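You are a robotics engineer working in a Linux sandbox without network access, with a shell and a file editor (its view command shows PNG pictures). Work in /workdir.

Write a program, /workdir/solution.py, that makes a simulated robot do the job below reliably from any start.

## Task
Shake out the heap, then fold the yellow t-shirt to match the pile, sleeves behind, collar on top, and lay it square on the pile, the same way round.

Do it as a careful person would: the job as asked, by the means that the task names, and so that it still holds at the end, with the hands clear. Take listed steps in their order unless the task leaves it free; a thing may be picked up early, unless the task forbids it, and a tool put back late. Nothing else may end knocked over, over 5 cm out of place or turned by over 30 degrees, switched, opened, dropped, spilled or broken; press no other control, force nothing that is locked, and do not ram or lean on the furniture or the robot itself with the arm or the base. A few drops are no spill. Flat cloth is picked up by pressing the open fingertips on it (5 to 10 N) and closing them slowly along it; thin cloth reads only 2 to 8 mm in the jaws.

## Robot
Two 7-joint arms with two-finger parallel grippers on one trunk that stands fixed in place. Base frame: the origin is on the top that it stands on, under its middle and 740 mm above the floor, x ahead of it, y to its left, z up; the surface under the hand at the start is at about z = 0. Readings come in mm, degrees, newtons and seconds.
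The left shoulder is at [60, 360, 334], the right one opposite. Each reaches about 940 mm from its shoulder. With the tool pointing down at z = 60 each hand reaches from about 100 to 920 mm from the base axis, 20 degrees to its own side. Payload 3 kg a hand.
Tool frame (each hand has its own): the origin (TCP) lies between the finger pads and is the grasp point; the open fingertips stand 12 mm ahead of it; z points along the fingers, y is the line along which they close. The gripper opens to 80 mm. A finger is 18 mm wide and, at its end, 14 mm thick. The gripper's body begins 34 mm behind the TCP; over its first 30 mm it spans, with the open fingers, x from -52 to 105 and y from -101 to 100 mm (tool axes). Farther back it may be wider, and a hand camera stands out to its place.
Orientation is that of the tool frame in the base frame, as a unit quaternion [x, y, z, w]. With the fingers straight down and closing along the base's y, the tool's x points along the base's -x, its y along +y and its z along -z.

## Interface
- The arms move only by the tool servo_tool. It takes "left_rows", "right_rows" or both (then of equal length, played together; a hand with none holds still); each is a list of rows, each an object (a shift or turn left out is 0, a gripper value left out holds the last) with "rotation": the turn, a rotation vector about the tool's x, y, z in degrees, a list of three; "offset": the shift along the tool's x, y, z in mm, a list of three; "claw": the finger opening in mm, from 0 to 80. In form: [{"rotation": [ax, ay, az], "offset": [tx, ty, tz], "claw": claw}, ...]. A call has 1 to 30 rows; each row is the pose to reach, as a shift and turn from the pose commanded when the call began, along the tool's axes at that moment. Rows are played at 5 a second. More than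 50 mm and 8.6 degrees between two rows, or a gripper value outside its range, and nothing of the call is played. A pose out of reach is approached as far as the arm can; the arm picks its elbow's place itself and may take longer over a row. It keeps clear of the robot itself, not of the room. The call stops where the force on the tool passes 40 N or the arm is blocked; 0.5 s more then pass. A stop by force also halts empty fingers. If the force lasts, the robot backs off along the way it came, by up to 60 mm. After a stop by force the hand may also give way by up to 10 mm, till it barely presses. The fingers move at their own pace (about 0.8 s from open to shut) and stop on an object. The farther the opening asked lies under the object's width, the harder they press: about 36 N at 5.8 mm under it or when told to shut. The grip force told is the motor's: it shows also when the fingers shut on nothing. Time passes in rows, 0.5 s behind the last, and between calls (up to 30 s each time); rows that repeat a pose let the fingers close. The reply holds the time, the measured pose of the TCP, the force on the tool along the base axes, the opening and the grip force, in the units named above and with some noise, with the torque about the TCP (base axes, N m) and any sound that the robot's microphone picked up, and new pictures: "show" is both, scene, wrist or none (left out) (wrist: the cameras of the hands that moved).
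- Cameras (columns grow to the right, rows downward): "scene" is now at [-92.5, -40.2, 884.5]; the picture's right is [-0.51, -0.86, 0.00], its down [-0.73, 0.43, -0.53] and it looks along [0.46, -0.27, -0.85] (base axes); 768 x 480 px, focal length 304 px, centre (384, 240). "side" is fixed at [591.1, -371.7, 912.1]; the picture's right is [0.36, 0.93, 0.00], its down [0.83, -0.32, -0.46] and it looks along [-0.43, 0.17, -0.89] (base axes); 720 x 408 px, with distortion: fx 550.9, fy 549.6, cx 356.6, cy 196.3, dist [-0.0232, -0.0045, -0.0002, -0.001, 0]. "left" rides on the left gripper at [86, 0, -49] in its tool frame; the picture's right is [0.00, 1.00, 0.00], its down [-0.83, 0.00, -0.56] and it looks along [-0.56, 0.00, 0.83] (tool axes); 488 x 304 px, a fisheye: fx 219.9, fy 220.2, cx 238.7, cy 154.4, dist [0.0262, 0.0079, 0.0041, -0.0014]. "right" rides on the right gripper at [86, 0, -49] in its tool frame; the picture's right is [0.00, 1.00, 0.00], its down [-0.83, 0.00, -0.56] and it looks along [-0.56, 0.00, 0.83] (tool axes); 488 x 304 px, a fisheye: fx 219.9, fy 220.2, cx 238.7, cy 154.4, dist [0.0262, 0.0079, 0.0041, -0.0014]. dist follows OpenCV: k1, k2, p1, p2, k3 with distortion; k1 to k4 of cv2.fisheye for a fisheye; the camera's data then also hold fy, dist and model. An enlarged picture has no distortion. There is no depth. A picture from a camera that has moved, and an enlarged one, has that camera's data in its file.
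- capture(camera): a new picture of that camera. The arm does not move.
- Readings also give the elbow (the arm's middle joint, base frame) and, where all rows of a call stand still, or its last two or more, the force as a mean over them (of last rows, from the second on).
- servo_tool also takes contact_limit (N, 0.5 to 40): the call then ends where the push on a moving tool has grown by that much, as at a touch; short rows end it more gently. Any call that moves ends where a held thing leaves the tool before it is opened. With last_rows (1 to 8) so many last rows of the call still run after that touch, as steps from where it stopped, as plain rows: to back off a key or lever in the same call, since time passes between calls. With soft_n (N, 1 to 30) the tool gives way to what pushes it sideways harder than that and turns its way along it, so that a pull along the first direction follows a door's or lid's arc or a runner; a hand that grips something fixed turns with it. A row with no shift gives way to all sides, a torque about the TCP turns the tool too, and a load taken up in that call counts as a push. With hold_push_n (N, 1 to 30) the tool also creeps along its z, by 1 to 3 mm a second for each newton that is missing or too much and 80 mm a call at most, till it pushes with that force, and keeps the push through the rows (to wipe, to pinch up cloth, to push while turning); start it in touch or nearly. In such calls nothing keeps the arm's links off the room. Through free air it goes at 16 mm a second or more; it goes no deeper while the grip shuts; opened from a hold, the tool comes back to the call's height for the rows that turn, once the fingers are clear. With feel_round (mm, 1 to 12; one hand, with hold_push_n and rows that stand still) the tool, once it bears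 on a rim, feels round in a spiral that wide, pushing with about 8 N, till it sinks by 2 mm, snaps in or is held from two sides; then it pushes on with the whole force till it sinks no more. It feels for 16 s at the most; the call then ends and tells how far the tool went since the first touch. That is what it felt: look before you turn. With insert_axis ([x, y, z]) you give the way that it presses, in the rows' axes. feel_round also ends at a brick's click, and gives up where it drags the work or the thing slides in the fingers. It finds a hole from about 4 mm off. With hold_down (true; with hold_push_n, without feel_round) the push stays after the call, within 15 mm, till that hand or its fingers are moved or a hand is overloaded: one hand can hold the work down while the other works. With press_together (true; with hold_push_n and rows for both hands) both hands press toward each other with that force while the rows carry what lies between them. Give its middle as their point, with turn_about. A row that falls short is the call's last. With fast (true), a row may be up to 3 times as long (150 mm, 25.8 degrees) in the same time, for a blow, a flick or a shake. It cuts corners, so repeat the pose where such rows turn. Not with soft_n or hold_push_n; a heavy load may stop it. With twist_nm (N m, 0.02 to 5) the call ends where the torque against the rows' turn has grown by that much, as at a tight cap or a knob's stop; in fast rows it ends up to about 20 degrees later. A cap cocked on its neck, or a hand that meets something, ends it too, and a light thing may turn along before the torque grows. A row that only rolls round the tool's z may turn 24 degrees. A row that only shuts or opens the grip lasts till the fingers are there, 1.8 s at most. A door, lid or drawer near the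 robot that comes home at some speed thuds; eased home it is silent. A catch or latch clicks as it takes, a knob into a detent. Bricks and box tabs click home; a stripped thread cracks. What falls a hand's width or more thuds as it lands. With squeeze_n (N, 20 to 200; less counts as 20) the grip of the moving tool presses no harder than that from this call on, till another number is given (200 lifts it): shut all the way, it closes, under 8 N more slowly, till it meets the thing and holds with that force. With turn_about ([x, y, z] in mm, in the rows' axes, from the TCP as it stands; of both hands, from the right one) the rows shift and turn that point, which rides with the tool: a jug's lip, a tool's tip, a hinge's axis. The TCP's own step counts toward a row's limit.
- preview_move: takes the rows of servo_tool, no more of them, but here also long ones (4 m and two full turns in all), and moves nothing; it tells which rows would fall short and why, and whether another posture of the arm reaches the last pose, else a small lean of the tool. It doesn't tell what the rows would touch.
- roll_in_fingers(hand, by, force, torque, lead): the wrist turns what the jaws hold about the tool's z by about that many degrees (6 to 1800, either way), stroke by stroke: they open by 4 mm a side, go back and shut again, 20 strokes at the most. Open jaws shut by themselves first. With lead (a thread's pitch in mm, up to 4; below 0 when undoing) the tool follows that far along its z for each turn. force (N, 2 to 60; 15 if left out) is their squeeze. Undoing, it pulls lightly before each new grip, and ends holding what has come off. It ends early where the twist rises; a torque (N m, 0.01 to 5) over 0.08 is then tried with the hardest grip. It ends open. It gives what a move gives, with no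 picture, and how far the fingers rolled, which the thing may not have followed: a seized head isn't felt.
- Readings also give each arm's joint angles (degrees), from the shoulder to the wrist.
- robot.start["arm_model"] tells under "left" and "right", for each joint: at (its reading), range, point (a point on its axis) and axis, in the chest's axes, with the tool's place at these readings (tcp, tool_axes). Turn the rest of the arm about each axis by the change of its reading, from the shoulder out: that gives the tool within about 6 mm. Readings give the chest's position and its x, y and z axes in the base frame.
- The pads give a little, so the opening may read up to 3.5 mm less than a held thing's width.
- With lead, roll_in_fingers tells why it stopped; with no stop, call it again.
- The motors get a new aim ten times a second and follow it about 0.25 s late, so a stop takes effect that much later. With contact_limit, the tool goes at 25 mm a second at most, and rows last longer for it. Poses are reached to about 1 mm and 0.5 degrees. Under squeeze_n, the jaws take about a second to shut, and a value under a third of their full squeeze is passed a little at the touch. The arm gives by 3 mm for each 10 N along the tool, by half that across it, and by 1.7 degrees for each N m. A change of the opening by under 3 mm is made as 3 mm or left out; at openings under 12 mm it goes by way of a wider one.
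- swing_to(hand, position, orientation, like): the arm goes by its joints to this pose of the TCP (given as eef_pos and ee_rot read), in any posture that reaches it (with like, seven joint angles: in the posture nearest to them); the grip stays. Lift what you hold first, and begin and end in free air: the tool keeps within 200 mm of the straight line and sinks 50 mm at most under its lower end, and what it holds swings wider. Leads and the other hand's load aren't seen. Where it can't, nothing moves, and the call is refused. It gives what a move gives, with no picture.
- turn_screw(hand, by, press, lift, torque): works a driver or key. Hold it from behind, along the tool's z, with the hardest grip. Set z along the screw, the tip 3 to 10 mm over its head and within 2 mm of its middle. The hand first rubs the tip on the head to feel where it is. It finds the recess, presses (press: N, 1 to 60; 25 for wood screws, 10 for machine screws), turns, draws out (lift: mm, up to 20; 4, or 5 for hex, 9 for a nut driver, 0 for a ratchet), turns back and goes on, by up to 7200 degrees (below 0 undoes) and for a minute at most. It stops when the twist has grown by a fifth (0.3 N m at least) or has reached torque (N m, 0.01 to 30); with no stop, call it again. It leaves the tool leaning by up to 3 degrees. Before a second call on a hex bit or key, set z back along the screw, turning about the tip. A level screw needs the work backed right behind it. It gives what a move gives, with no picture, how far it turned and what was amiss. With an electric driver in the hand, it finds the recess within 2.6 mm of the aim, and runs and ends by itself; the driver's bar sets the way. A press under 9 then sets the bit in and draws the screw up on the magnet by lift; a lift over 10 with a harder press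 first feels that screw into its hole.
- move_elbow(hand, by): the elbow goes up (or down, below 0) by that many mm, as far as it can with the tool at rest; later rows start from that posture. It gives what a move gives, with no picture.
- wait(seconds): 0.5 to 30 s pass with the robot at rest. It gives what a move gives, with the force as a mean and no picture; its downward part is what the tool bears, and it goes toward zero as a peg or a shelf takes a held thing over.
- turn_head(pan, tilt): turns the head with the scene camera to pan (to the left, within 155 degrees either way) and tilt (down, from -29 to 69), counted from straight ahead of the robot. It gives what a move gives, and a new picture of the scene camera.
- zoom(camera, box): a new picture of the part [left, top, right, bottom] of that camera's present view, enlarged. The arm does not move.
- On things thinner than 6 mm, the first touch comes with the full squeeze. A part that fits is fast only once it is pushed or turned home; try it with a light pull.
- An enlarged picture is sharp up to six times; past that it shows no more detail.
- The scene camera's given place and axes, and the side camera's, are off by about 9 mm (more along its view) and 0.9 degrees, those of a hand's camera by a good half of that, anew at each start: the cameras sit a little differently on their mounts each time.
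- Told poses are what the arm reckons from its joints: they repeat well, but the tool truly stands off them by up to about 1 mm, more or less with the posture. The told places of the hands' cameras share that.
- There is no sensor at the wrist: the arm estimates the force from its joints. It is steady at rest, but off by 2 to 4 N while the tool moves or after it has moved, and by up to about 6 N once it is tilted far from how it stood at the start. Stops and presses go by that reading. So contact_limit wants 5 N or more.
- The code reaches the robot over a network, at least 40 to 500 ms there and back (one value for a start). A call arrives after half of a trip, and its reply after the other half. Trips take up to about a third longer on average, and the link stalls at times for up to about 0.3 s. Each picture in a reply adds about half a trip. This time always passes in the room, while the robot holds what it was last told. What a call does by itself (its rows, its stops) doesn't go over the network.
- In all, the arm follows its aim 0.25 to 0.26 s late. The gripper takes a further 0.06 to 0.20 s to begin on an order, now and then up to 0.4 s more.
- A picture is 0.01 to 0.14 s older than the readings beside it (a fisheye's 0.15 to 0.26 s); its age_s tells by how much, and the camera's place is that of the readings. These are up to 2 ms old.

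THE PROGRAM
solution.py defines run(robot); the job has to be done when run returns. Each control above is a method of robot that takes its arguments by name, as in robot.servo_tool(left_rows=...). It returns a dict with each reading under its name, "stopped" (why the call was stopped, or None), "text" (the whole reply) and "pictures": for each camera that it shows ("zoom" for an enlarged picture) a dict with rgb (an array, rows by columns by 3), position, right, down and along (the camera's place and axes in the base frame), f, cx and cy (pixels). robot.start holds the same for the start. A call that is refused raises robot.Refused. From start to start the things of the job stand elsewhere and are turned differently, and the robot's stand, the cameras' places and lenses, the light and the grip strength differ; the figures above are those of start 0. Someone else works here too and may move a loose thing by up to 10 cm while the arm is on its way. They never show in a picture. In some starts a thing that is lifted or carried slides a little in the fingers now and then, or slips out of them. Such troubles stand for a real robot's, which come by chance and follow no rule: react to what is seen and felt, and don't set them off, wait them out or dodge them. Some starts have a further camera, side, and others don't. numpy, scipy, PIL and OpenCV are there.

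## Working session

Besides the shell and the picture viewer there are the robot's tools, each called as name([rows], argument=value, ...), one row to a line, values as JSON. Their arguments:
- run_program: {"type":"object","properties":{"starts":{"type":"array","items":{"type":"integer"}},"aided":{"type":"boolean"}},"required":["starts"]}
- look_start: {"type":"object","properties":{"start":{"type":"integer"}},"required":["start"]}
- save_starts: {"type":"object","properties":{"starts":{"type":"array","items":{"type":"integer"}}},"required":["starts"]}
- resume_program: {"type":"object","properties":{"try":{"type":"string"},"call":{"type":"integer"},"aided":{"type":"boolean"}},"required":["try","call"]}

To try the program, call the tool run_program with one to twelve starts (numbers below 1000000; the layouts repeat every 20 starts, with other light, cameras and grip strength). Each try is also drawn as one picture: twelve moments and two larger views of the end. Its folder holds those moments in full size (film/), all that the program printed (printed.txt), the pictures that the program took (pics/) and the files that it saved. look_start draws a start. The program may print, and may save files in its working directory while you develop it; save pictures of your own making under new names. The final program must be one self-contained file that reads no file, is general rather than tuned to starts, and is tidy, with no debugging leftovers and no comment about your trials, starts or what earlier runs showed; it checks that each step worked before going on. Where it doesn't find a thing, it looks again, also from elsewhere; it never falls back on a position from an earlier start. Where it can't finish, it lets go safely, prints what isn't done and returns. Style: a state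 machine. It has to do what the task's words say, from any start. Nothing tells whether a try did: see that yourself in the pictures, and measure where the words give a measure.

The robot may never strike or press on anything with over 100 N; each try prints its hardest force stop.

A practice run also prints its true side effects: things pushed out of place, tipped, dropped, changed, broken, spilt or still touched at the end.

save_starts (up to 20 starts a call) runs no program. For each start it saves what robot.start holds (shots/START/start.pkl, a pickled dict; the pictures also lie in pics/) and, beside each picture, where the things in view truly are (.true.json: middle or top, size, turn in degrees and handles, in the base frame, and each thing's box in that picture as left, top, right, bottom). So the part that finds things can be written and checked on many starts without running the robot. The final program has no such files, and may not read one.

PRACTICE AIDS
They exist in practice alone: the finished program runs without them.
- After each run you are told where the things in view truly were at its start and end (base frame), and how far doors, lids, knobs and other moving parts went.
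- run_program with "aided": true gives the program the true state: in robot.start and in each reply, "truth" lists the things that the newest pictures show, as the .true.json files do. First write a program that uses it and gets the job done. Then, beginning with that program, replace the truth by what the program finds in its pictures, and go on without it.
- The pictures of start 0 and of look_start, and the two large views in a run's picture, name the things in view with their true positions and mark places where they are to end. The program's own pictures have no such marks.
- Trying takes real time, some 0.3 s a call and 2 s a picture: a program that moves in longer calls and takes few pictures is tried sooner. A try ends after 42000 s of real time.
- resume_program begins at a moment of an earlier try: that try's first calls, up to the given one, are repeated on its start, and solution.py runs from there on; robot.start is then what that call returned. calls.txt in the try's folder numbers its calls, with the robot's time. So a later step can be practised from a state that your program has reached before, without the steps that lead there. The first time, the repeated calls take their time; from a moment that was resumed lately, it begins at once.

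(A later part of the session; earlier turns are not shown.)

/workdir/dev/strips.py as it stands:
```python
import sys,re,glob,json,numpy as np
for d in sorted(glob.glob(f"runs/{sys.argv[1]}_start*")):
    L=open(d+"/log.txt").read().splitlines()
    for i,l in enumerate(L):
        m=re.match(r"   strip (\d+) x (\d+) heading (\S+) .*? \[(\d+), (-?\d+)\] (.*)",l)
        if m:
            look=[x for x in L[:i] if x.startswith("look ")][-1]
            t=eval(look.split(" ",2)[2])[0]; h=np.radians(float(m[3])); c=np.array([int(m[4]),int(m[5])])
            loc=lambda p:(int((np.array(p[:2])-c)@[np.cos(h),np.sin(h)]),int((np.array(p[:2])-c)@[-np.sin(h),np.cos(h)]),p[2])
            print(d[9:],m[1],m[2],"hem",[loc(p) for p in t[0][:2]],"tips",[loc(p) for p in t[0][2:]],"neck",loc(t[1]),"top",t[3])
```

run_program(starts=[52,53,54,55,56,57,58,59,60,62,66,67], aided=true)

```text
start 52: the program ran to its end; ended at 20 s after 16 calls; force stops 0; side effects: pressed on wallx- with the arm or base; picture: runs/021_start52/film.png
truly, at the start (base frame, mm): yellow t-shirt middle [373.0, -325.0, 35.0], its own corners (two of the hem, then the upper outer ends) [[417.0, -332.0, 1.0], [367.0, -352.0, 2.0], [257.0, -335.0, 1.0], [413.0, -267.0, 1.0]], the middle of its top edge [343.0, -325.0, 56.0], 18% lying open; folded teal t-shirt middle [444.0, 58.0, 39.0], turned 79.0 degrees; folded red t-shirt middle [434.0, 60.0, 18.0], turned 76.0 degrees; clothes board middle [438.0, 55.0, 4.0], turned 77.0 degrees
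truly, at the end (base frame, mm): yellow t-shirt middle [373.0, -325.0, 35.0], its own corners (two of the hem, then the upper outer ends) [[417.0, -332.0, 1.0], [367.0, -352.0, 2.0], [257.0, -335.0, 1.0], [413.0, -267.0, 1.0]], the middle of its top edge [343.0, -325.0, 56.0], 18% lying open; folded teal t-shirt middle [444.0, 58.0, 39.0], turned 79.0 degrees; folded red t-shirt middle [434.0, 60.0, 18.0], turned 76.0 degrees
survey: stopped in row 11 (left hand): the arm was blocked (forearm on something outside); the commanded pose is now the measured one
survey: stopped in row 2 (left hand): the arm was blocked (forearm on something outside); the commanded pose is now the measured one
survey: stopped in row 2 (left hand): the arm was blocked (forearm on something outside); the commanded pose is now the measured one
survey: stopped in row 2 (left hand): the arm was blocked (forearm on something outside); the commanded pose is now the measured one
survey: stopped in row 2 (left hand): the arm was blocked (forearm on something outside); the commanded pose is now the measured one
survey: stopped in row 2 (left hand): the arm was blocked (forearm on something outside); the commanded pose is now the measured one
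survey: stopped in row 2 (left hand): the arm was blocked (forearm on something outside); the commanded pose is now the measured one
survey: stopped in row 2 (left hand): the arm was blocked (forearm on something outside); the commanded pose is now the measured one
Not done: the shirt is not shaken out

start 53: the program ran to its end; ended at 516 s after 238 calls; force stops 0; side effects: none; picture: runs/021_start53/film.png
truly, at the start (base frame, mm): yellow t-shirt middle [347.0, -325.0, 35.0], its own corners (two of the hem, then the upper outer ends) [[303.0, -318.0, 1.0], [353.0, -298.0, 2.0], [463.0, -316.0, 1.0], [307.0, -383.0, 1.0]], the middle of its top edge [377.0, -326.0, 56.0], 18% lying open; folded teal t-shirt middle [423.0, 80.0, 39.0], turned 79.0 degrees; folded red t-shirt middle [413.0, 82.0, 18.0], turned 77.0 degrees; clothes board middle [417.0, 76.0, 4.0], turned 78.0 degrees
truly, at the end (base frame, mm): yellow t-shirt middle [438.0, 80.0, 61.0], its own corners (two of the hem, then the upper outer ends) [[334.0, 75.0, 56.0], [356.0, 146.0, 63.0], [372.0, 53.0, 63.0], [408.0, 132.0, 58.0]], the middle of its top edge [326.0, 86.0, 53.0], 28% lying open; folded teal t-shirt middle [423.0, 80.0, 39.0], turned 79.0 degrees; folded red t-shirt middle [413.0, 82.0, 18.0], turned 77.0 degrees; clothes board middle [417.0, 76.0, 4.0], turned 78.0 degrees
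spread: the cloth is not in the fingers
drag_out: the cloth is not in the fingers
drag_out: the cloth is not in the fingers
drag_out: the cloth is not in the fingers
drag_out: the cloth is not in the fingers
drag_out: the cloth is not in the fingers
drag_out: the cloth is not in the fingers
Not done: the folded shirt has a part that sticks out

start 54: the program ran to its end; ended at 420 s after 174 calls; force stops 1, the hardest at 46 N; side effects: none; picture: runs/021_start54/film.png
truly, at the start (base frame, mm): yellow t-shirt middle [373.0, -325.0, 35.0], its own corners (two of the hem, then the upper outer ends) [[417.0, -332.0, 1.0], [367.0, -352.0, 2.0], [257.0, -334.0, 1.0], [413.0, -267.0, 1.0]], the middle of its top edge [343.0, -324.0, 56.0], 18% lying open; folded teal t-shirt middle [432.0, 44.0, 39.0], turned 103.0 degrees; folded red t-shirt middle [421.0, 32.0, 18.0], turned 100.0 degrees; clothes board middle [427.0, 39.0, 4.0], turned 102.0 degrees
truly, at the end (base frame, mm): yellow t-shirt middle [381.0, -378.0, 17.0], its own corners (two of the hem, then the upper outer ends) [[415.0, -200.0, 15.0], [376.0, -341.0, 48.0], [290.0, -448.0, 1.0], [471.0, -401.0, 1.0]], the middle of its top edge [411.0, -432.0, 3.0], 32% lying open; folded teal t-shirt middle [432.0, 44.0, 39.0], turned 103.0 degrees; folded red t-shirt middle [421.0, 32.0, 18.0], turned 100.0 degrees; clothes board middle [427.0, 39.0, 4.0], turned 102.0 degrees
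Not done: the folded shirt has a part that sticks out

start 55: the program ran to its end; ended at 388 s after 159 calls; force stops 2, the hardest at 52 N; side effects: none; picture: runs/021_start55/film.png
truly, at the start (base frame, mm): yellow t-shirt middle [351.0, -322.0, 32.0], its own corners (two of the hem, then the upper outer ends) [[355.0, -401.0, 1.0], [347.0, -329.0, 1.0], [449.0, -273.0, 1.0], [274.0, -377.0, 1.0]], the middle of its top edge [373.0, -238.0, 5.0], 21% lying open; folded teal t-shirt middle [436.0, 98.0, 39.0], turned 96.0 degrees; folded red t-shirt middle [425.0, 89.0, 18.0], turned 94.0 degrees; clothes board middle [432.0, 93.0, 4.0], turned 95.0 degrees
truly, at the end (base frame, mm): yellow t-shirt middle [444.0, 96.0, 64.0], its own corners (two of the hem, then the upper outer ends) [[362.0, 40.0, 60.0], [351.0, 119.0, 53.0], [405.0, 28.0, 76.0], [406.0, 113.0, 54.0]], the middle of its top edge [328.0, 79.0, 52.0], 28% lying open; folded teal t-shirt middle [436.0, 98.0, 39.0], turned 96.0 degrees; folded red t-shirt middle [425.0, 89.0, 18.0], turned 94.0 degrees; clothes board middle [432.0, 93.0, 4.0], turned 95.0 degrees
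turn_over: stopped in row 1 (right hand): the force on the tool passed its limit at 47 N (the readings are from after the stop); the commanded pose is now the measured one

start 56: the program ran to its end; ended at 495 s after 192 calls; force stops 1, the hardest at 46 N; side effects: none; picture: runs/021_start56/film.png
truly, at the start (base frame, mm): yellow t-shirt middle [373.0, -325.0, 35.0], its own corners (two of the hem, then the upper outer ends) [[417.0, -332.0, 1.0], [367.0, -352.0, 2.0], [257.0, -334.0, 1.0], [413.0, -267.0, 1.0]], the middle of its top edge [343.0, -324.0, 56.0], 18% lying open; folded teal t-shirt middle [366.0, 169.0, 39.0], turned 110.0 degrees; folded red t-shirt middle [357.0, 159.0, 18.0], turned 107.0 degrees; clothes board middle [363.0, 163.0, 4.0], turned 108.0 degrees
truly, at the end (base frame, mm): yellow t-shirt middle [339.0, -335.0, 6.0], its own corners (two of the hem, then the upper outer ends) [[496.0, -527.0, 2.0], [271.0, -573.0, 15.0], [317.0, -232.0, 13.0], [492.0, -250.0, 1.0]], the middle of its top edge [287.0, -150.0, 2.0], 74% lying open; folded teal t-shirt middle [366.0, 169.0, 39.0], turned 110.0 degrees; folded red t-shirt middle [357.0, 159.0, 18.0], turned 107.0 degrees; clothes board middle [363.0, 163.0, 4.0], turned 108.0 degrees
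Not done: the shirt is not folded

start 57: the program ran to its end; ended at 375 s after 142 calls; force stops 0; side effects: none; picture: runs/021_start57/film.png
truly, at the start (base frame, mm): yellow t-shirt middle [351.0, -322.0, 32.0], its own corners (two of the hem, then the upper outer ends) [[355.0, -401.0, 1.0], [347.0, -329.0, 1.0], [449.0, -273.0, 1.0], [274.0, -377.0, 1.0]], the middle of its top edge [373.0, -238.0, 5.0], 21% lying open; folded teal t-shirt middle [405.0, 60.0, 39.0], turned 88.0 degrees; folded red t-shirt middle [395.0, 59.0, 18.0], turned 85.0 degrees; clothes board middle [399.0, 55.0, 4.0], turned 86.0 degrees
truly, at the end (base frame, mm): yellow t-shirt middle [324.0, -330.0, 6.0], its own corners (two of the hem, then the upper outer ends) [[289.0, -561.0, 14.0], [446.0, -519.0, 2.0], [502.0, -185.0, 1.0], [316.0, -260.0, 5.0]], the middle of its top edge [256.0, -132.0, 6.0], 76% lying open; folded teal t-shirt middle [405.0, 60.0, 39.0], turned 88.0 degrees; folded red t-shirt middle [395.0, 59.0, 18.0], turned 85.0 degrees; clothes board middle [399.0, 55.0, 4.0], turned 86.0 degrees
spread: the cloth is not in the fingers
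spread: the cloth is not in the fingers
Not done: the shirt is not folded

start 58: the program ran to its end; ended at 469 s after 191 calls; force stops 1, the hardest at 49 N; side effects: none; picture: runs/021_start58/film.png
truly, at the start (base frame, mm): yellow t-shirt middle [373.0, -325.0, 35.0], its own corners (two of the hem, then the upper outer ends) [[417.0, -332.0, 1.0], [367.0, -352.0, 2.0], [257.0, -334.0, 1.0], [413.0, -267.0, 1.0]], the middle of its top edge [343.0, -324.0, 56.0], 18% lying open; folded teal t-shirt middle [416.0, 126.0, 39.0], turned 106.0 degrees; folded red t-shirt middle [406.0, 115.0, 18.0], turned 104.0 degrees; clothes board middle [412.0, 121.0, 4.0], turned 105.0 degrees
truly, at the end (base frame, mm): yellow t-shirt middle [450.0, -354.0, 16.0], its own corners (two of the hem, then the upper outer ends) [[387.0, -480.0, 2.0], [556.0, -552.0, 15.0], [423.0, -375.0, 1.0], [369.0, -315.0, 40.0]], the middle of its top edge [363.0, -225.0, 3.0], 41% lying open; folded teal t-shirt middle [416.0, 127.0, 39.0], turned 106.0 degrees; folded red t-shirt middle [406.0, 115.0, 18.0], turned 104.0 degrees; clothes board middle [412.0, 121.0, 4.0], turned 105.0 degrees
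spread: the cloth is not in the fingers
Not done: the folded shirt does not show its collar in the middle on top

start 59: the program ran to its end; ended at 244 s after 119 calls; force stops 0; side effects: none; picture: runs/021_start59/film.png
truly, at the start (base frame, mm): yellow t-shirt middle [373.0, -325.0, 35.0], its own corners (two of the hem, then the upper outer ends) [[417.0, -332.0, 1.0], [367.0, -352.0, 2.0], [257.0, -334.0, 1.0], [413.0, -267.0, 1.0]], the middle of its top edge [343.0, -324.0, 56.0], 18% lying open; folded teal t-shirt middle [420.0, 82.0, 39.0], turned 83.0 degrees; folded red t-shirt middle [410.0, 86.0, 18.0], turned 81.0 degrees; clothes board middle [414.0, 78.0, 4.0], turned 82.0 degrees
truly, at the end (base frame, mm): yellow t-shirt middle [427.0, 81.0, 64.0], its own corners (two of the hem, then the upper outer ends) [[354.0, 27.0, 75.0], [344.0, 121.0, 56.0], [359.0, 49.0, 63.0], [391.0, 90.0, 54.0]], the middle of its top edge [307.0, 96.0, 51.0], 28% lying open; folded teal t-shirt middle [420.0, 82.0, 39.0], turned 83.0 degrees; folded red t-shirt middle [410.0, 86.0, 18.0], turned 81.0 degrees; clothes board middle [414.0, 78.0, 4.0], turned 82.0 degrees

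start 60: the program ran to its end; ended at 378 s after 171 calls; force stops 0; side effects: none; picture: runs/021_start60/film.png
truly, at the start (base frame, mm): yellow t-shirt middle [351.0, -322.0, 32.0], its own corners (two of the hem, then the upper outer ends) [[355.0, -401.0, 1.0], [347.0, -329.0, 1.0], [449.0, -273.0, 1.0], [274.0, -377.0, 1.0]], the middle of its top edge [373.0, -238.0, 5.0], 21% lying open; folded teal t-shirt middle [420.0, 117.0, 39.0], turned 103.0 degrees; folded red t-shirt middle [409.0, 105.0, 18.0], turned 100.0 degrees; clothes board middle [416.0, 112.0, 4.0], turned 102.0 degrees
truly, at the end (base frame, mm): yellow t-shirt middle [426.0, 116.0, 64.0], its own corners (two of the hem, then the upper outer ends) [[354.0, 40.0, 56.0], [324.0, 134.0, 60.0], [396.0, 51.0, 76.0], [375.0, 121.0, 55.0]], the middle of its top edge [315.0, 89.0, 51.0], 28% lying open; folded teal t-shirt middle [420.0, 117.0, 39.0], turned 103.0 degrees; folded red t-shirt middle [409.0, 105.0, 18.0], turned 100.0 degrees; clothes board middle [416.0, 112.0, 4.0], turned 102.0 degrees

start 62: the program ran to its end; ended at 429 s after 169 calls; force stops 1, the hardest at 68 N; side effects: none; picture: runs/021_start62/film.png
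truly, at the start (base frame, mm): yellow t-shirt middle [351.0, -322.0, 32.0], its own corners (two of the hem, then the upper outer ends) [[355.0, -401.0, 1.0], [347.0, -329.0, 1.0], [449.0, -273.0, 1.0], [274.0, -377.0, 1.0]], the middle of its top edge [373.0, -238.0, 5.0], 21% lying open; folded teal t-shirt middle [369.0, 38.0, 39.0], turned 76.0 degrees; folded red t-shirt middle [359.0, 38.0, 18.0], turned 73.0 degrees; clothes board middle [363.0, 35.0, 4.0], turned 75.0 degrees
truly, at the end (base frame, mm): yellow t-shirt middle [312.0, -391.0, 7.0], its own corners (two of the hem, then the upper outer ends) [[336.0, -558.0, 42.0], [434.0, -395.0, 11.0], [237.0, -174.0, 12.0], [455.0, -535.0, 4.0]], the middle of its top edge [409.0, -280.0, 5.0], 52% lying open; folded teal t-shirt middle [363.0, 43.0, 39.0], turned 76.0 degrees; folded red t-shirt middle [359.0, 38.0, 18.0], turned 73.0 degrees
drag_out: the cloth is not in the fingers
drag_out: the cloth is not in the fingers
spread: stopped in row 1 (right hand): the force on the tool passed its limit at 68 N (the readings are from after the stop); the commanded pose is now the measured one
Not done: the shirt is not folded

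start 66: the program ran to its end; ended at 290 s after 119 calls; force stops 1, the hardest at 54 N; side effects: none; picture: runs/021_start66/film.png
truly, at the start (base frame, mm): yellow t-shirt middle [347.0, -325.0, 35.0], its own corners (two of the hem, then the upper outer ends) [[303.0, -318.0, 1.0], [353.0, -298.0, 2.0], [463.0, -316.0, 1.0], [307.0, -383.0, 1.0]], the middle of its top edge [377.0, -326.0, 56.0], 18% lying open; folded teal t-shirt middle [417.0, 143.0, 39.0], turned 109.0 degrees; folded red t-shirt middle [409.0, 133.0, 18.0], turned 107.0 degrees; clothes board middle [414.0, 137.0, 4.0], turned 108.0 degrees
truly, at the end (base frame, mm): yellow t-shirt middle [424.0, 144.0, 65.0], its own corners (two of the hem, then the upper outer ends) [[344.0, 64.0, 64.0], [330.0, 138.0, 61.0], [386.0, 82.0, 68.0], [392.0, 154.0, 62.0]], the middle of its top edge [318.0, 104.0, 51.0], 27% lying open; folded teal t-shirt middle [417.0, 143.0, 39.0], turned 109.0 degrees; folded red t-shirt middle [409.0, 133.0, 18.0], turned 107.0 degrees; clothes board middle [414.0, 137.0, 4.0], turned 108.0 degrees

start 67: the program ran to its end; ended at 427 s after 167 calls; force stops 0; side effects: none; picture: runs/021_start67/film.png
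truly, at the start (base frame, mm): yellow t-shirt middle [347.0, -325.0, 35.0], its own corners (two of the hem, then the upper outer ends) [[303.0, -318.0, 1.0], [353.0, -298.0, 2.0], [463.0, -316.0, 1.0], [307.0, -383.0, 1.0]], the middle of its top edge [377.0, -326.0, 56.0], 18% lying open; folded teal t-shirt middle [383.0, 138.0, 39.0], turned 114.0 degrees; folded red t-shirt middle [376.0, 131.0, 18.0], turned 111.0 degrees; clothes board middle [381.0, 132.0, 4.0], turned 112.0 degrees
truly, at the end (base frame, mm): yellow t-shirt middle [389.0, 136.0, 63.0], its own corners (two of the hem, then the upper outer ends) [[327.0, 48.0, 66.0], [291.0, 121.0, 55.0], [374.0, 60.0, 72.0], [348.0, 121.0, 54.0]], the middle of its top edge [285.0, 83.0, 52.0], 27% lying open; folded teal t-shirt middle [384.0, 138.0, 39.0], turned 114.0 degrees; folded red t-shirt middle [376.0, 131.0, 18.0], turned 111.0 degrees; clothes board middle [381.0, 132.0, 4.0], turned 112.0 degrees
turn_over: the cloth is not in the fingers
```

```bash
cd /workdir; cat > dev/summ.sh <<'E'
#!/bin/bash
r=$1; shift
for s in "$@"; do echo "== $s"; grep -E "^   ->|TROUBLE|^final|^flaw|   strip" runs/${r}_start$s/log.txt | cut -c1-210 | awk '/->/{printf "%s,", $2; next}{print "\n   " $0}' | grep -v '^$'; done
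E
chmod +x dev/summ.sh; dev/summ.sh 021 53 54 55 56 57 58 59 60 62 66 67 | sed 's/\.0//g'; head -8 runs/021_start52/log.txt | cut -c1-250; ls -l --time-style=full-iso runs/021_start*/log.txt | awk '{print $7,$9}' | cut -c1-8,19-
```

```text
== 53
point,point,ends,point,ends,
   TROUBLE the cloth is not in the fingers
ends,side,fold,
      strip 443 x 174 heading -61 fill 0.93 collar -9.140443957720437 [435, -281] [[-83, 81], [-83, 83], [-84, 83], [-86, 83], [-86, 83], [-86, 84], [-84, 86]]
middle,
   final outermost [-1, -1, -4, 14] usual [-11, -3, -8, -1] fill 0.87 collar [-112, -5]
   flaw has a part that sticks out
point,
   TROUBLE the cloth is not in the fingers
point,
   TROUBLE the cloth is not in the fingers
point,
   TROUBLE the cloth is not in the fingers
point,
   TROUBLE the cloth is not in the fingers
point,
   TROUBLE the cloth is not in the fingers
point,
   TROUBLE the cloth is not in the fingers
point,
== 54
point,ends,diagonal,side,fold,
      strip 448 x 171 heading -61 fill 0.94 collar 3.7994306732687155 [430, -282] [[-81, 81], [-79, 84], [-84, 84], [-84, 84], [-85, 84], [-84, 84], [-83, 84]]
middle,
   final outermost [-5, 0, -6, -2] usual [-14, -1, -19, -3] fill 0.90 collar [-109, 12]
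   flaw has a part that sticks out
point,ends,point,ends,
== 55
point,ends,side,
   TROUBLE stopped in row 1 (right hand): the force on the tool passed its limit at 47 N (the readings are from after the stop); the commanded pose is now the measured one
side,side,side,fold,
      strip 440 x 175 heading -63 fill 0.94 collar -1.6310111816249098 [436, -286] [[-84, 84], [-85, 84], [-86, 85], [-87, 86], [-86, 87], [-84, 85], [-82, 83]]
middle,
   final outermost [7, -4, 3, -5] usual [-3, -7, -7, -10] fill 0.90 collar [-120, -5]
   flaw None
== 56
point,ends,side,fold,
      strip 437 x 183 heading -61 fill 0.92 collar 1.1182366763849547 [435, -280] [[-89, 88], [-87, 90], [-90, 89], [-89, 88], [-87, 88], [-88, 88], [-87, 86]]
middle,
   final outermost [10, -3, 0, 46] usual [-1, -6, -9, 10] fill 0.78 collar [-123, 6]
   flaw is not square on the pile
point,ends,side,side,side,point,
== 57
point,ends,
   TROUBLE the cloth is not in the fingers
point,ends,
   TROUBLE the cloth is not in the fingers
point,ends,side,side,side,diagonal,
== 58
point,ends,
   TROUBLE the cloth is not in the fingers
ends,sleeves,diagonal,side,side,fold,
      strip 441 x 177 heading -62 fill 0.91 collar -556226562109794 [439, -282] [[-81, 82], [-85, 84], [-87, 83], [-87, 83], [-86, 84], [-86, 85], [-85, 88]]
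middle,
   final outermost [13, -9, -15, 14] usual [-3, -11, -19, 9] fill 0.87 collar [-120, 22]
   flaw does not show its collar in the middle on top
point,ends,
== 59
point,ends,side,fold,
      strip 433 x 185 heading -62 fill 0.91 collar -4.1278260367665585 [433, -276] [[-85, 86], [-87, 86], [-89, 87], [-91, 88], [-91, 89], [-92, 89], [-90, 91]]
middle,
   final outermost [5, -6, 1, 6] usual [-2, -9, -9, 1] fill 0.90 collar [-118, 1]
   flaw None
== 60
point,ends,diagonal,point,ends,side,side,fold,
      strip 440 x 185 heading -62 fill 0.90 collar -4.622308405165194 [438, -277] [[-86, 81], [-84, 82], [-86, 87], [-87, 89], [-90, 89], [-91, 84], [-87, 89]]
middle,
   final outermost [1, -8, 0, 0] usual [-6, -9, -9, -5] fill 0.91 collar [-114, -3]
   flaw None
== 62
point,ends,point,
   TROUBLE the cloth is not in the fingers
point,
   TROUBLE the cloth is not in the fingers
point,point,ends,sleeves,diagonal,side,diagonal,
   TROUBLE stopped in row 1 (right hand): the force on the tool passed its limit at 68 N (the readings are from after the stop); the commanded pose is now the measured one
diagonal,sleeves,
== 66
point,ends,side,fold,
      strip 445 x 176 heading -62 fill 0.91 collar -3.9476384534335884 [434, -276] [[-80, 81], [-85, 82], [-87, 82], [-87, 82], [-87, 83], [-86, 83], [-83, 85]]
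middle,
   final outermost [2, -6, -2, 5] usual [-8, -7, -7, -1] fill 0.90 collar [-116, -1]
   flaw None
== 67
point,ends,side,
   TROUBLE the cloth is not in the fingers
point,point,ends,side,fold,
      strip 450 x 176 heading -63 fill 0.91 collar -5.607780216322942 [434, -281] [[-80, 79], [-82, 81], [-86, 82], [-86, 84], [-87, 84], [-87, 85], [-86, 85]]
middle,
   final outermost [9, -7, 3, -6] usual [-4, -8, -6, -8] fill 0.89 collar [-119, -9]
   flaw None
SURVEY
  servo_tool r5 s3 l[572,218,305] w80.0 f[1,1,-2] q[-70,38,97] el[200,509,589] r[416,-490,375] w80.0 f[-1,1,-2] q[-19,-32,-1] el[-32,-330,646] stopped in row 11 (left hand): the arm was blocked (forearm on something outside
TROUBLE stopped in row 11 (left hand): the arm was blocked (forearm on something outside); the commanded pose is now the measured one
RECOVER
  servo_tool r8 s4 l[573,218,305] w45.0 f[0,0,0] q[-70,38,96] el[200,509,589] r[417,-489,375] w45.0 f[-1,0,-1] q[-19,-32,-1] el[-32,-330,646] 
SURVEY
  servo_tool r11 s5 l[573,219,305] w45.0 f[0,1,0] q[-71,38,97] el[199,509,589] r[417,-489,375] w45.0 f[0,0,-2] q[-19,-32,-1] el[-32,-330,646] stopped in row 2 (left hand): the arm was blocked (forearm on something outside)
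TROUBLE stopped in row 2 (left hand): the arm was blocked (forearm on something outside); the commanded pose is now the measured one
21:29:05 runs/021_start52/log.txt
23:39:50 runs/021_start53/log.txt
23:28:35 runs/021_start54/log.txt
23:12:19 runs/021_start55/log.txt
23:31:08 runs/021_start56/log.txt
23:25:25 runs/021_start57/log.txt
23:36:50 runs/021_start58/log.txt
22:32:48 runs/021_start59/log.txt
23:18:18 runs/021_start60/log.txt
23:30:34 runs/021_start62/log.txt
22:39:39 runs/021_start66/log.txt
23:27:07 runs/021_start67/log.txt
```

```bash
cd /workdir; python3 dev/packets.py /tmp/a.png 021 53 54 55 56 58;  python3 dev/packets.py /tmp/b.png 021 59 60 66 67; for s in 53 54 55 56 58 59 60 66 67; do echo -n "$s "; grep -A24 "^LAY_ON_PILE" runs/021_start$s/log.txt | grep servo | sed -n 2p | sed -E 's/ q\[[^]]*\] el\[[^]]*\]//g' | cut -c1-200; done; python3 dev/strips.py 021
```

```text
53   servo_tool r5835 s349 l[490,-261,18] w7.0 f[0,0,9] r[384,-317,18] w8.1 f[-1,-2,8] 
54   servo_tool r3910 s270 l[485,-260,18] w7.4 f[2,1,7] r[379,-317,17] w7.4 f[0,0,8] 
55   servo_tool r4570 s349 l[493,-268,19] w7.1 f[-2,-1,10] r[386,-320,17] w8.2 f[0,-2,8] 
56   servo_tool r2645 s241 l[493,-263,18] w8.1 f[0,-1,9] r[388,-320,17] w7.7 f[-1,0,9] 
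58   servo_tool r6504 s394 l[494,-264,18] w8.0 f[-1,1,10] r[388,-319,17] w6.7 f[-1,3,8] 
59   servo_tool r2796 s210 l[491,-262,18] w7.0 f[-1,-1,9] r[384,-316,16] w6.7 f[3,0,11] 
60   servo_tool r5469 s348 l[496,-258,18] w7.7 f[1,2,9] r[391,-314,17] w7.0 f[-2,1,9] 
66   servo_tool r3113 s252 l[489,-257,18] w7.0 f[0,0,8] r[382,-312,17] w6.3 f[1,1,6] 
67   servo_tool r5993 s389 l[488,-261,19] w7.6 f[1,-2,9] r[381,-313,17] w7.0 f[0,0,6] 
start53 443 174 hem [(216, -14, 2), (204, 36, 2)] tips [(-129, -62, 11), (-103, 74, 1)] neck (-210, -8, 2) top 20.0
start54 448 171 hem [(212, -17, 2), (218, 25, 2)] tips [(-108, -47, 5), (-84, 44, 1)] neck (-201, 15, 14) top 33.0
start55 440 175 hem [(214, -28, 2), (204, 21, 1)] tips [(-123, -68, 8), (-79, 38, 1)] neck (-205, -2, 2) top 23.0
start56 437 183 hem [(200, -21, 2), (199, 43, 2)] tips [(-126, -50, 10), (-80, 22, 1)] neck (-203, 8, 2) top 36.0
start58 441 177 hem [(210, -20, 2), (208, 54, 1)] tips [(-110, -60, 12), (-64, 21, 1)] neck (-202, -1, 2) top 27.0
start59 433 185 hem [(214, -33, 2), (187, 57, 3)] tips [(-130, -62, 13), (-69, 30, 1)] neck (-201, 0, 2) top 30.0
start60 440 185 hem [(213, -41, 2), (178, 72, 2)] tips [(-119, -67, 14), (-66, 26, 1)] neck (-203, -6, 2) top 29.0
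start66 445 176 hem [(214, -15, 2), (193, 23, 3)] tips [(-126, -67, 8), (-85, 51, 1)] neck (-208, -3, 2) top 28.0
start67 450 176 hem [(212, -28, 2), (203, 37, 2)] tips [(-125, -68, 6), (-98, 68, 1)] neck (-210, -6, 2) top 28.0
```

View /tmp/a.png

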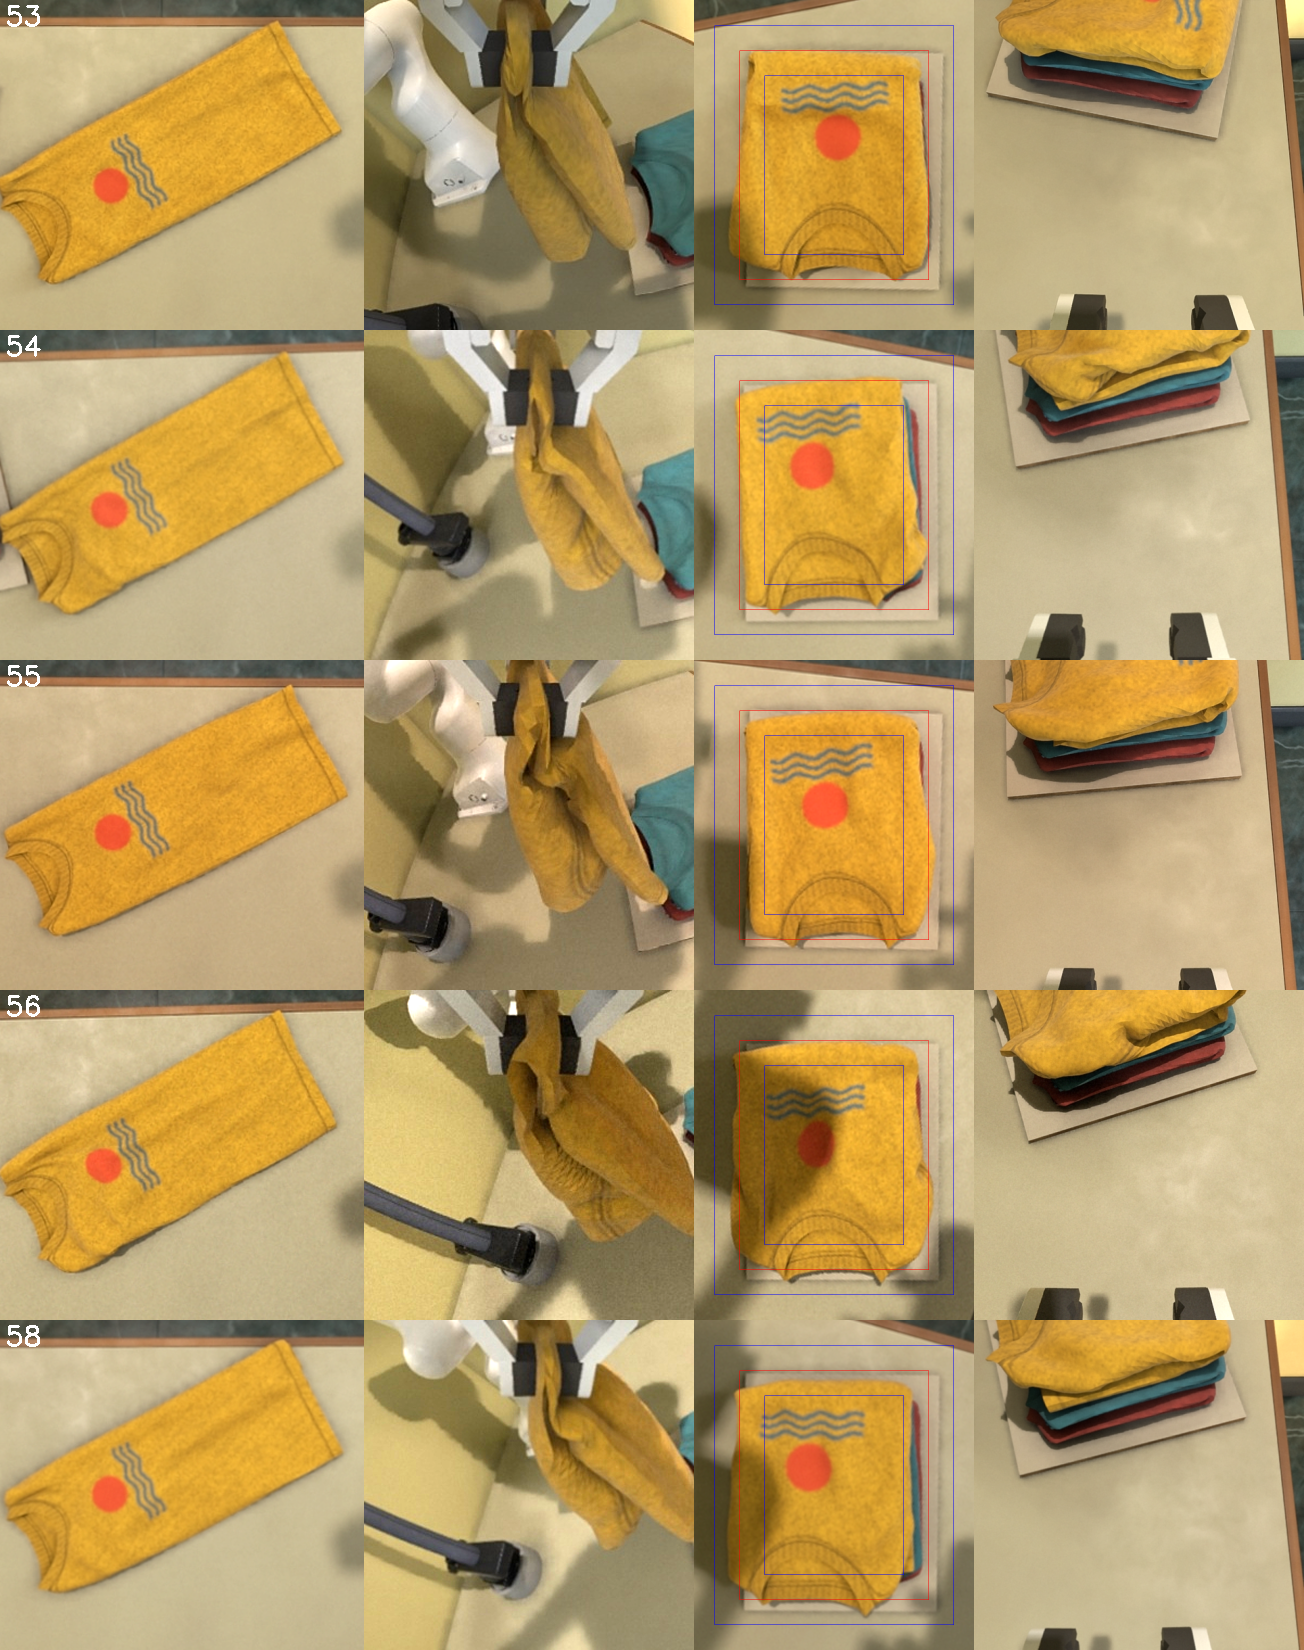

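View /tmp/b.png

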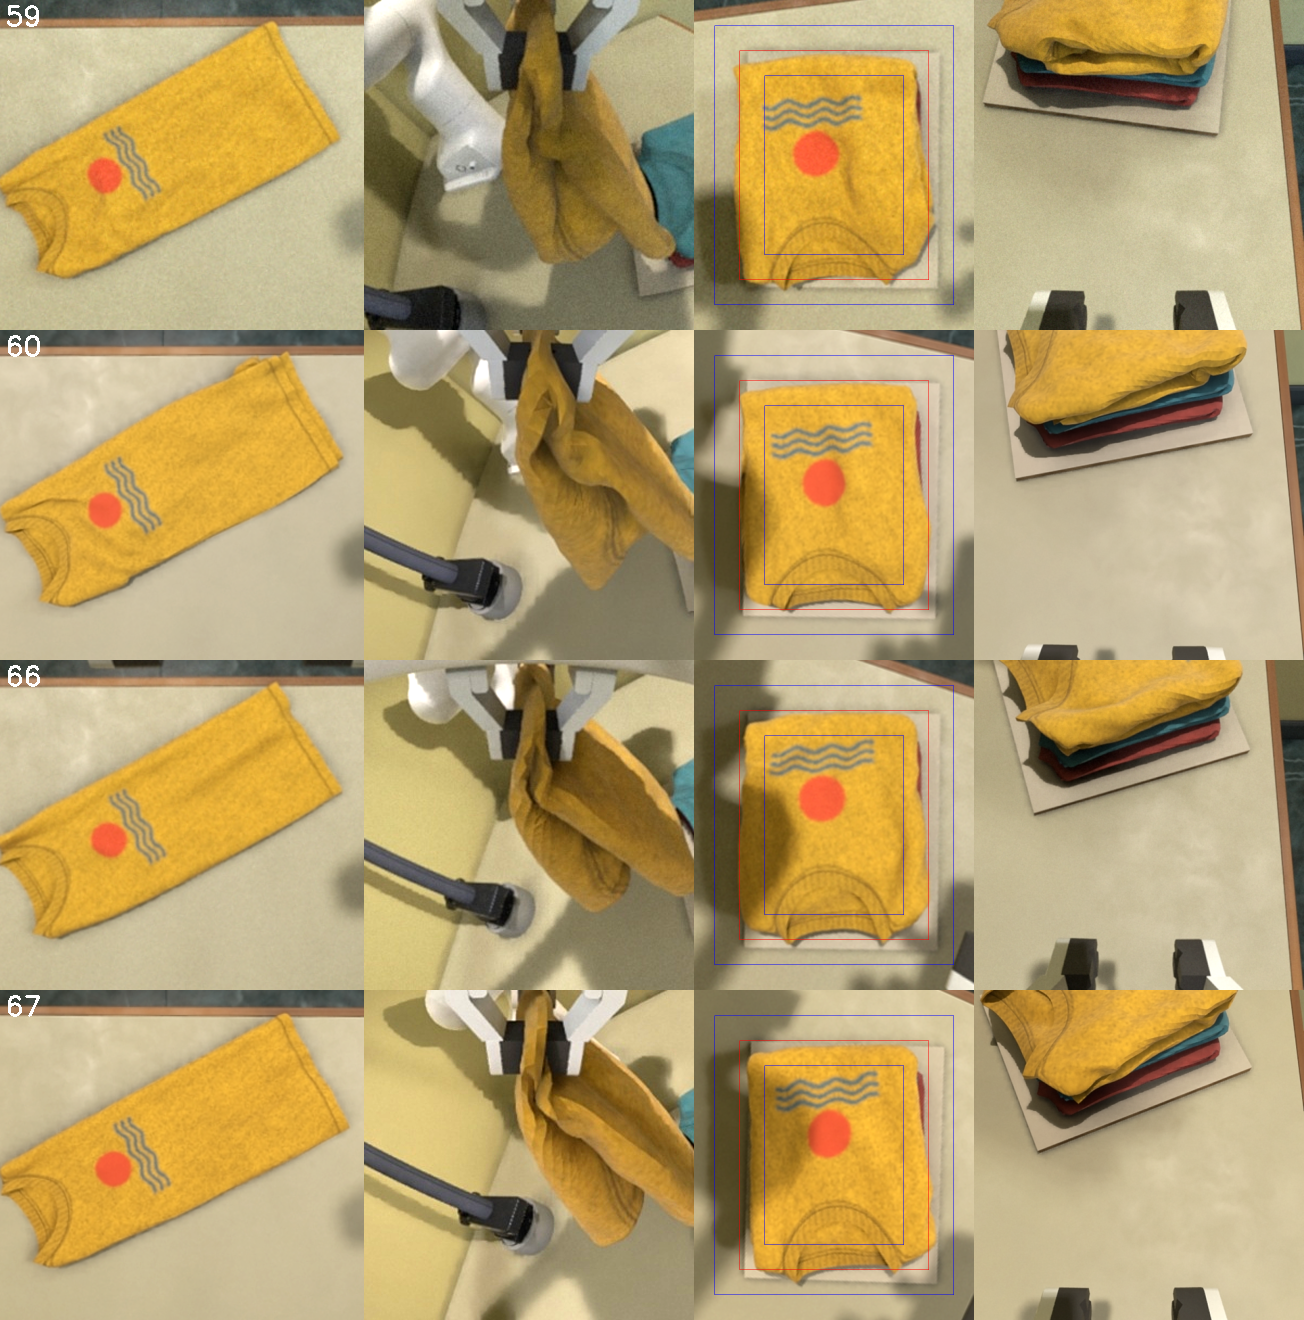

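```bash
cd /workdir; SC=0.36 N=13 FIRST=1 python3 dev/sheet.py /tmp/a.png 021 53 54 55 56 57 58 60 62 67; python3 -c "
import cv2; a=cv2.imread('/tmp/a.png'); print(a.shape); w=a.shape[1]//13; cv2.imwrite('/tmp/a.png',a[:,2*w:])"
```

```text
(1197, 2496, 3)
```

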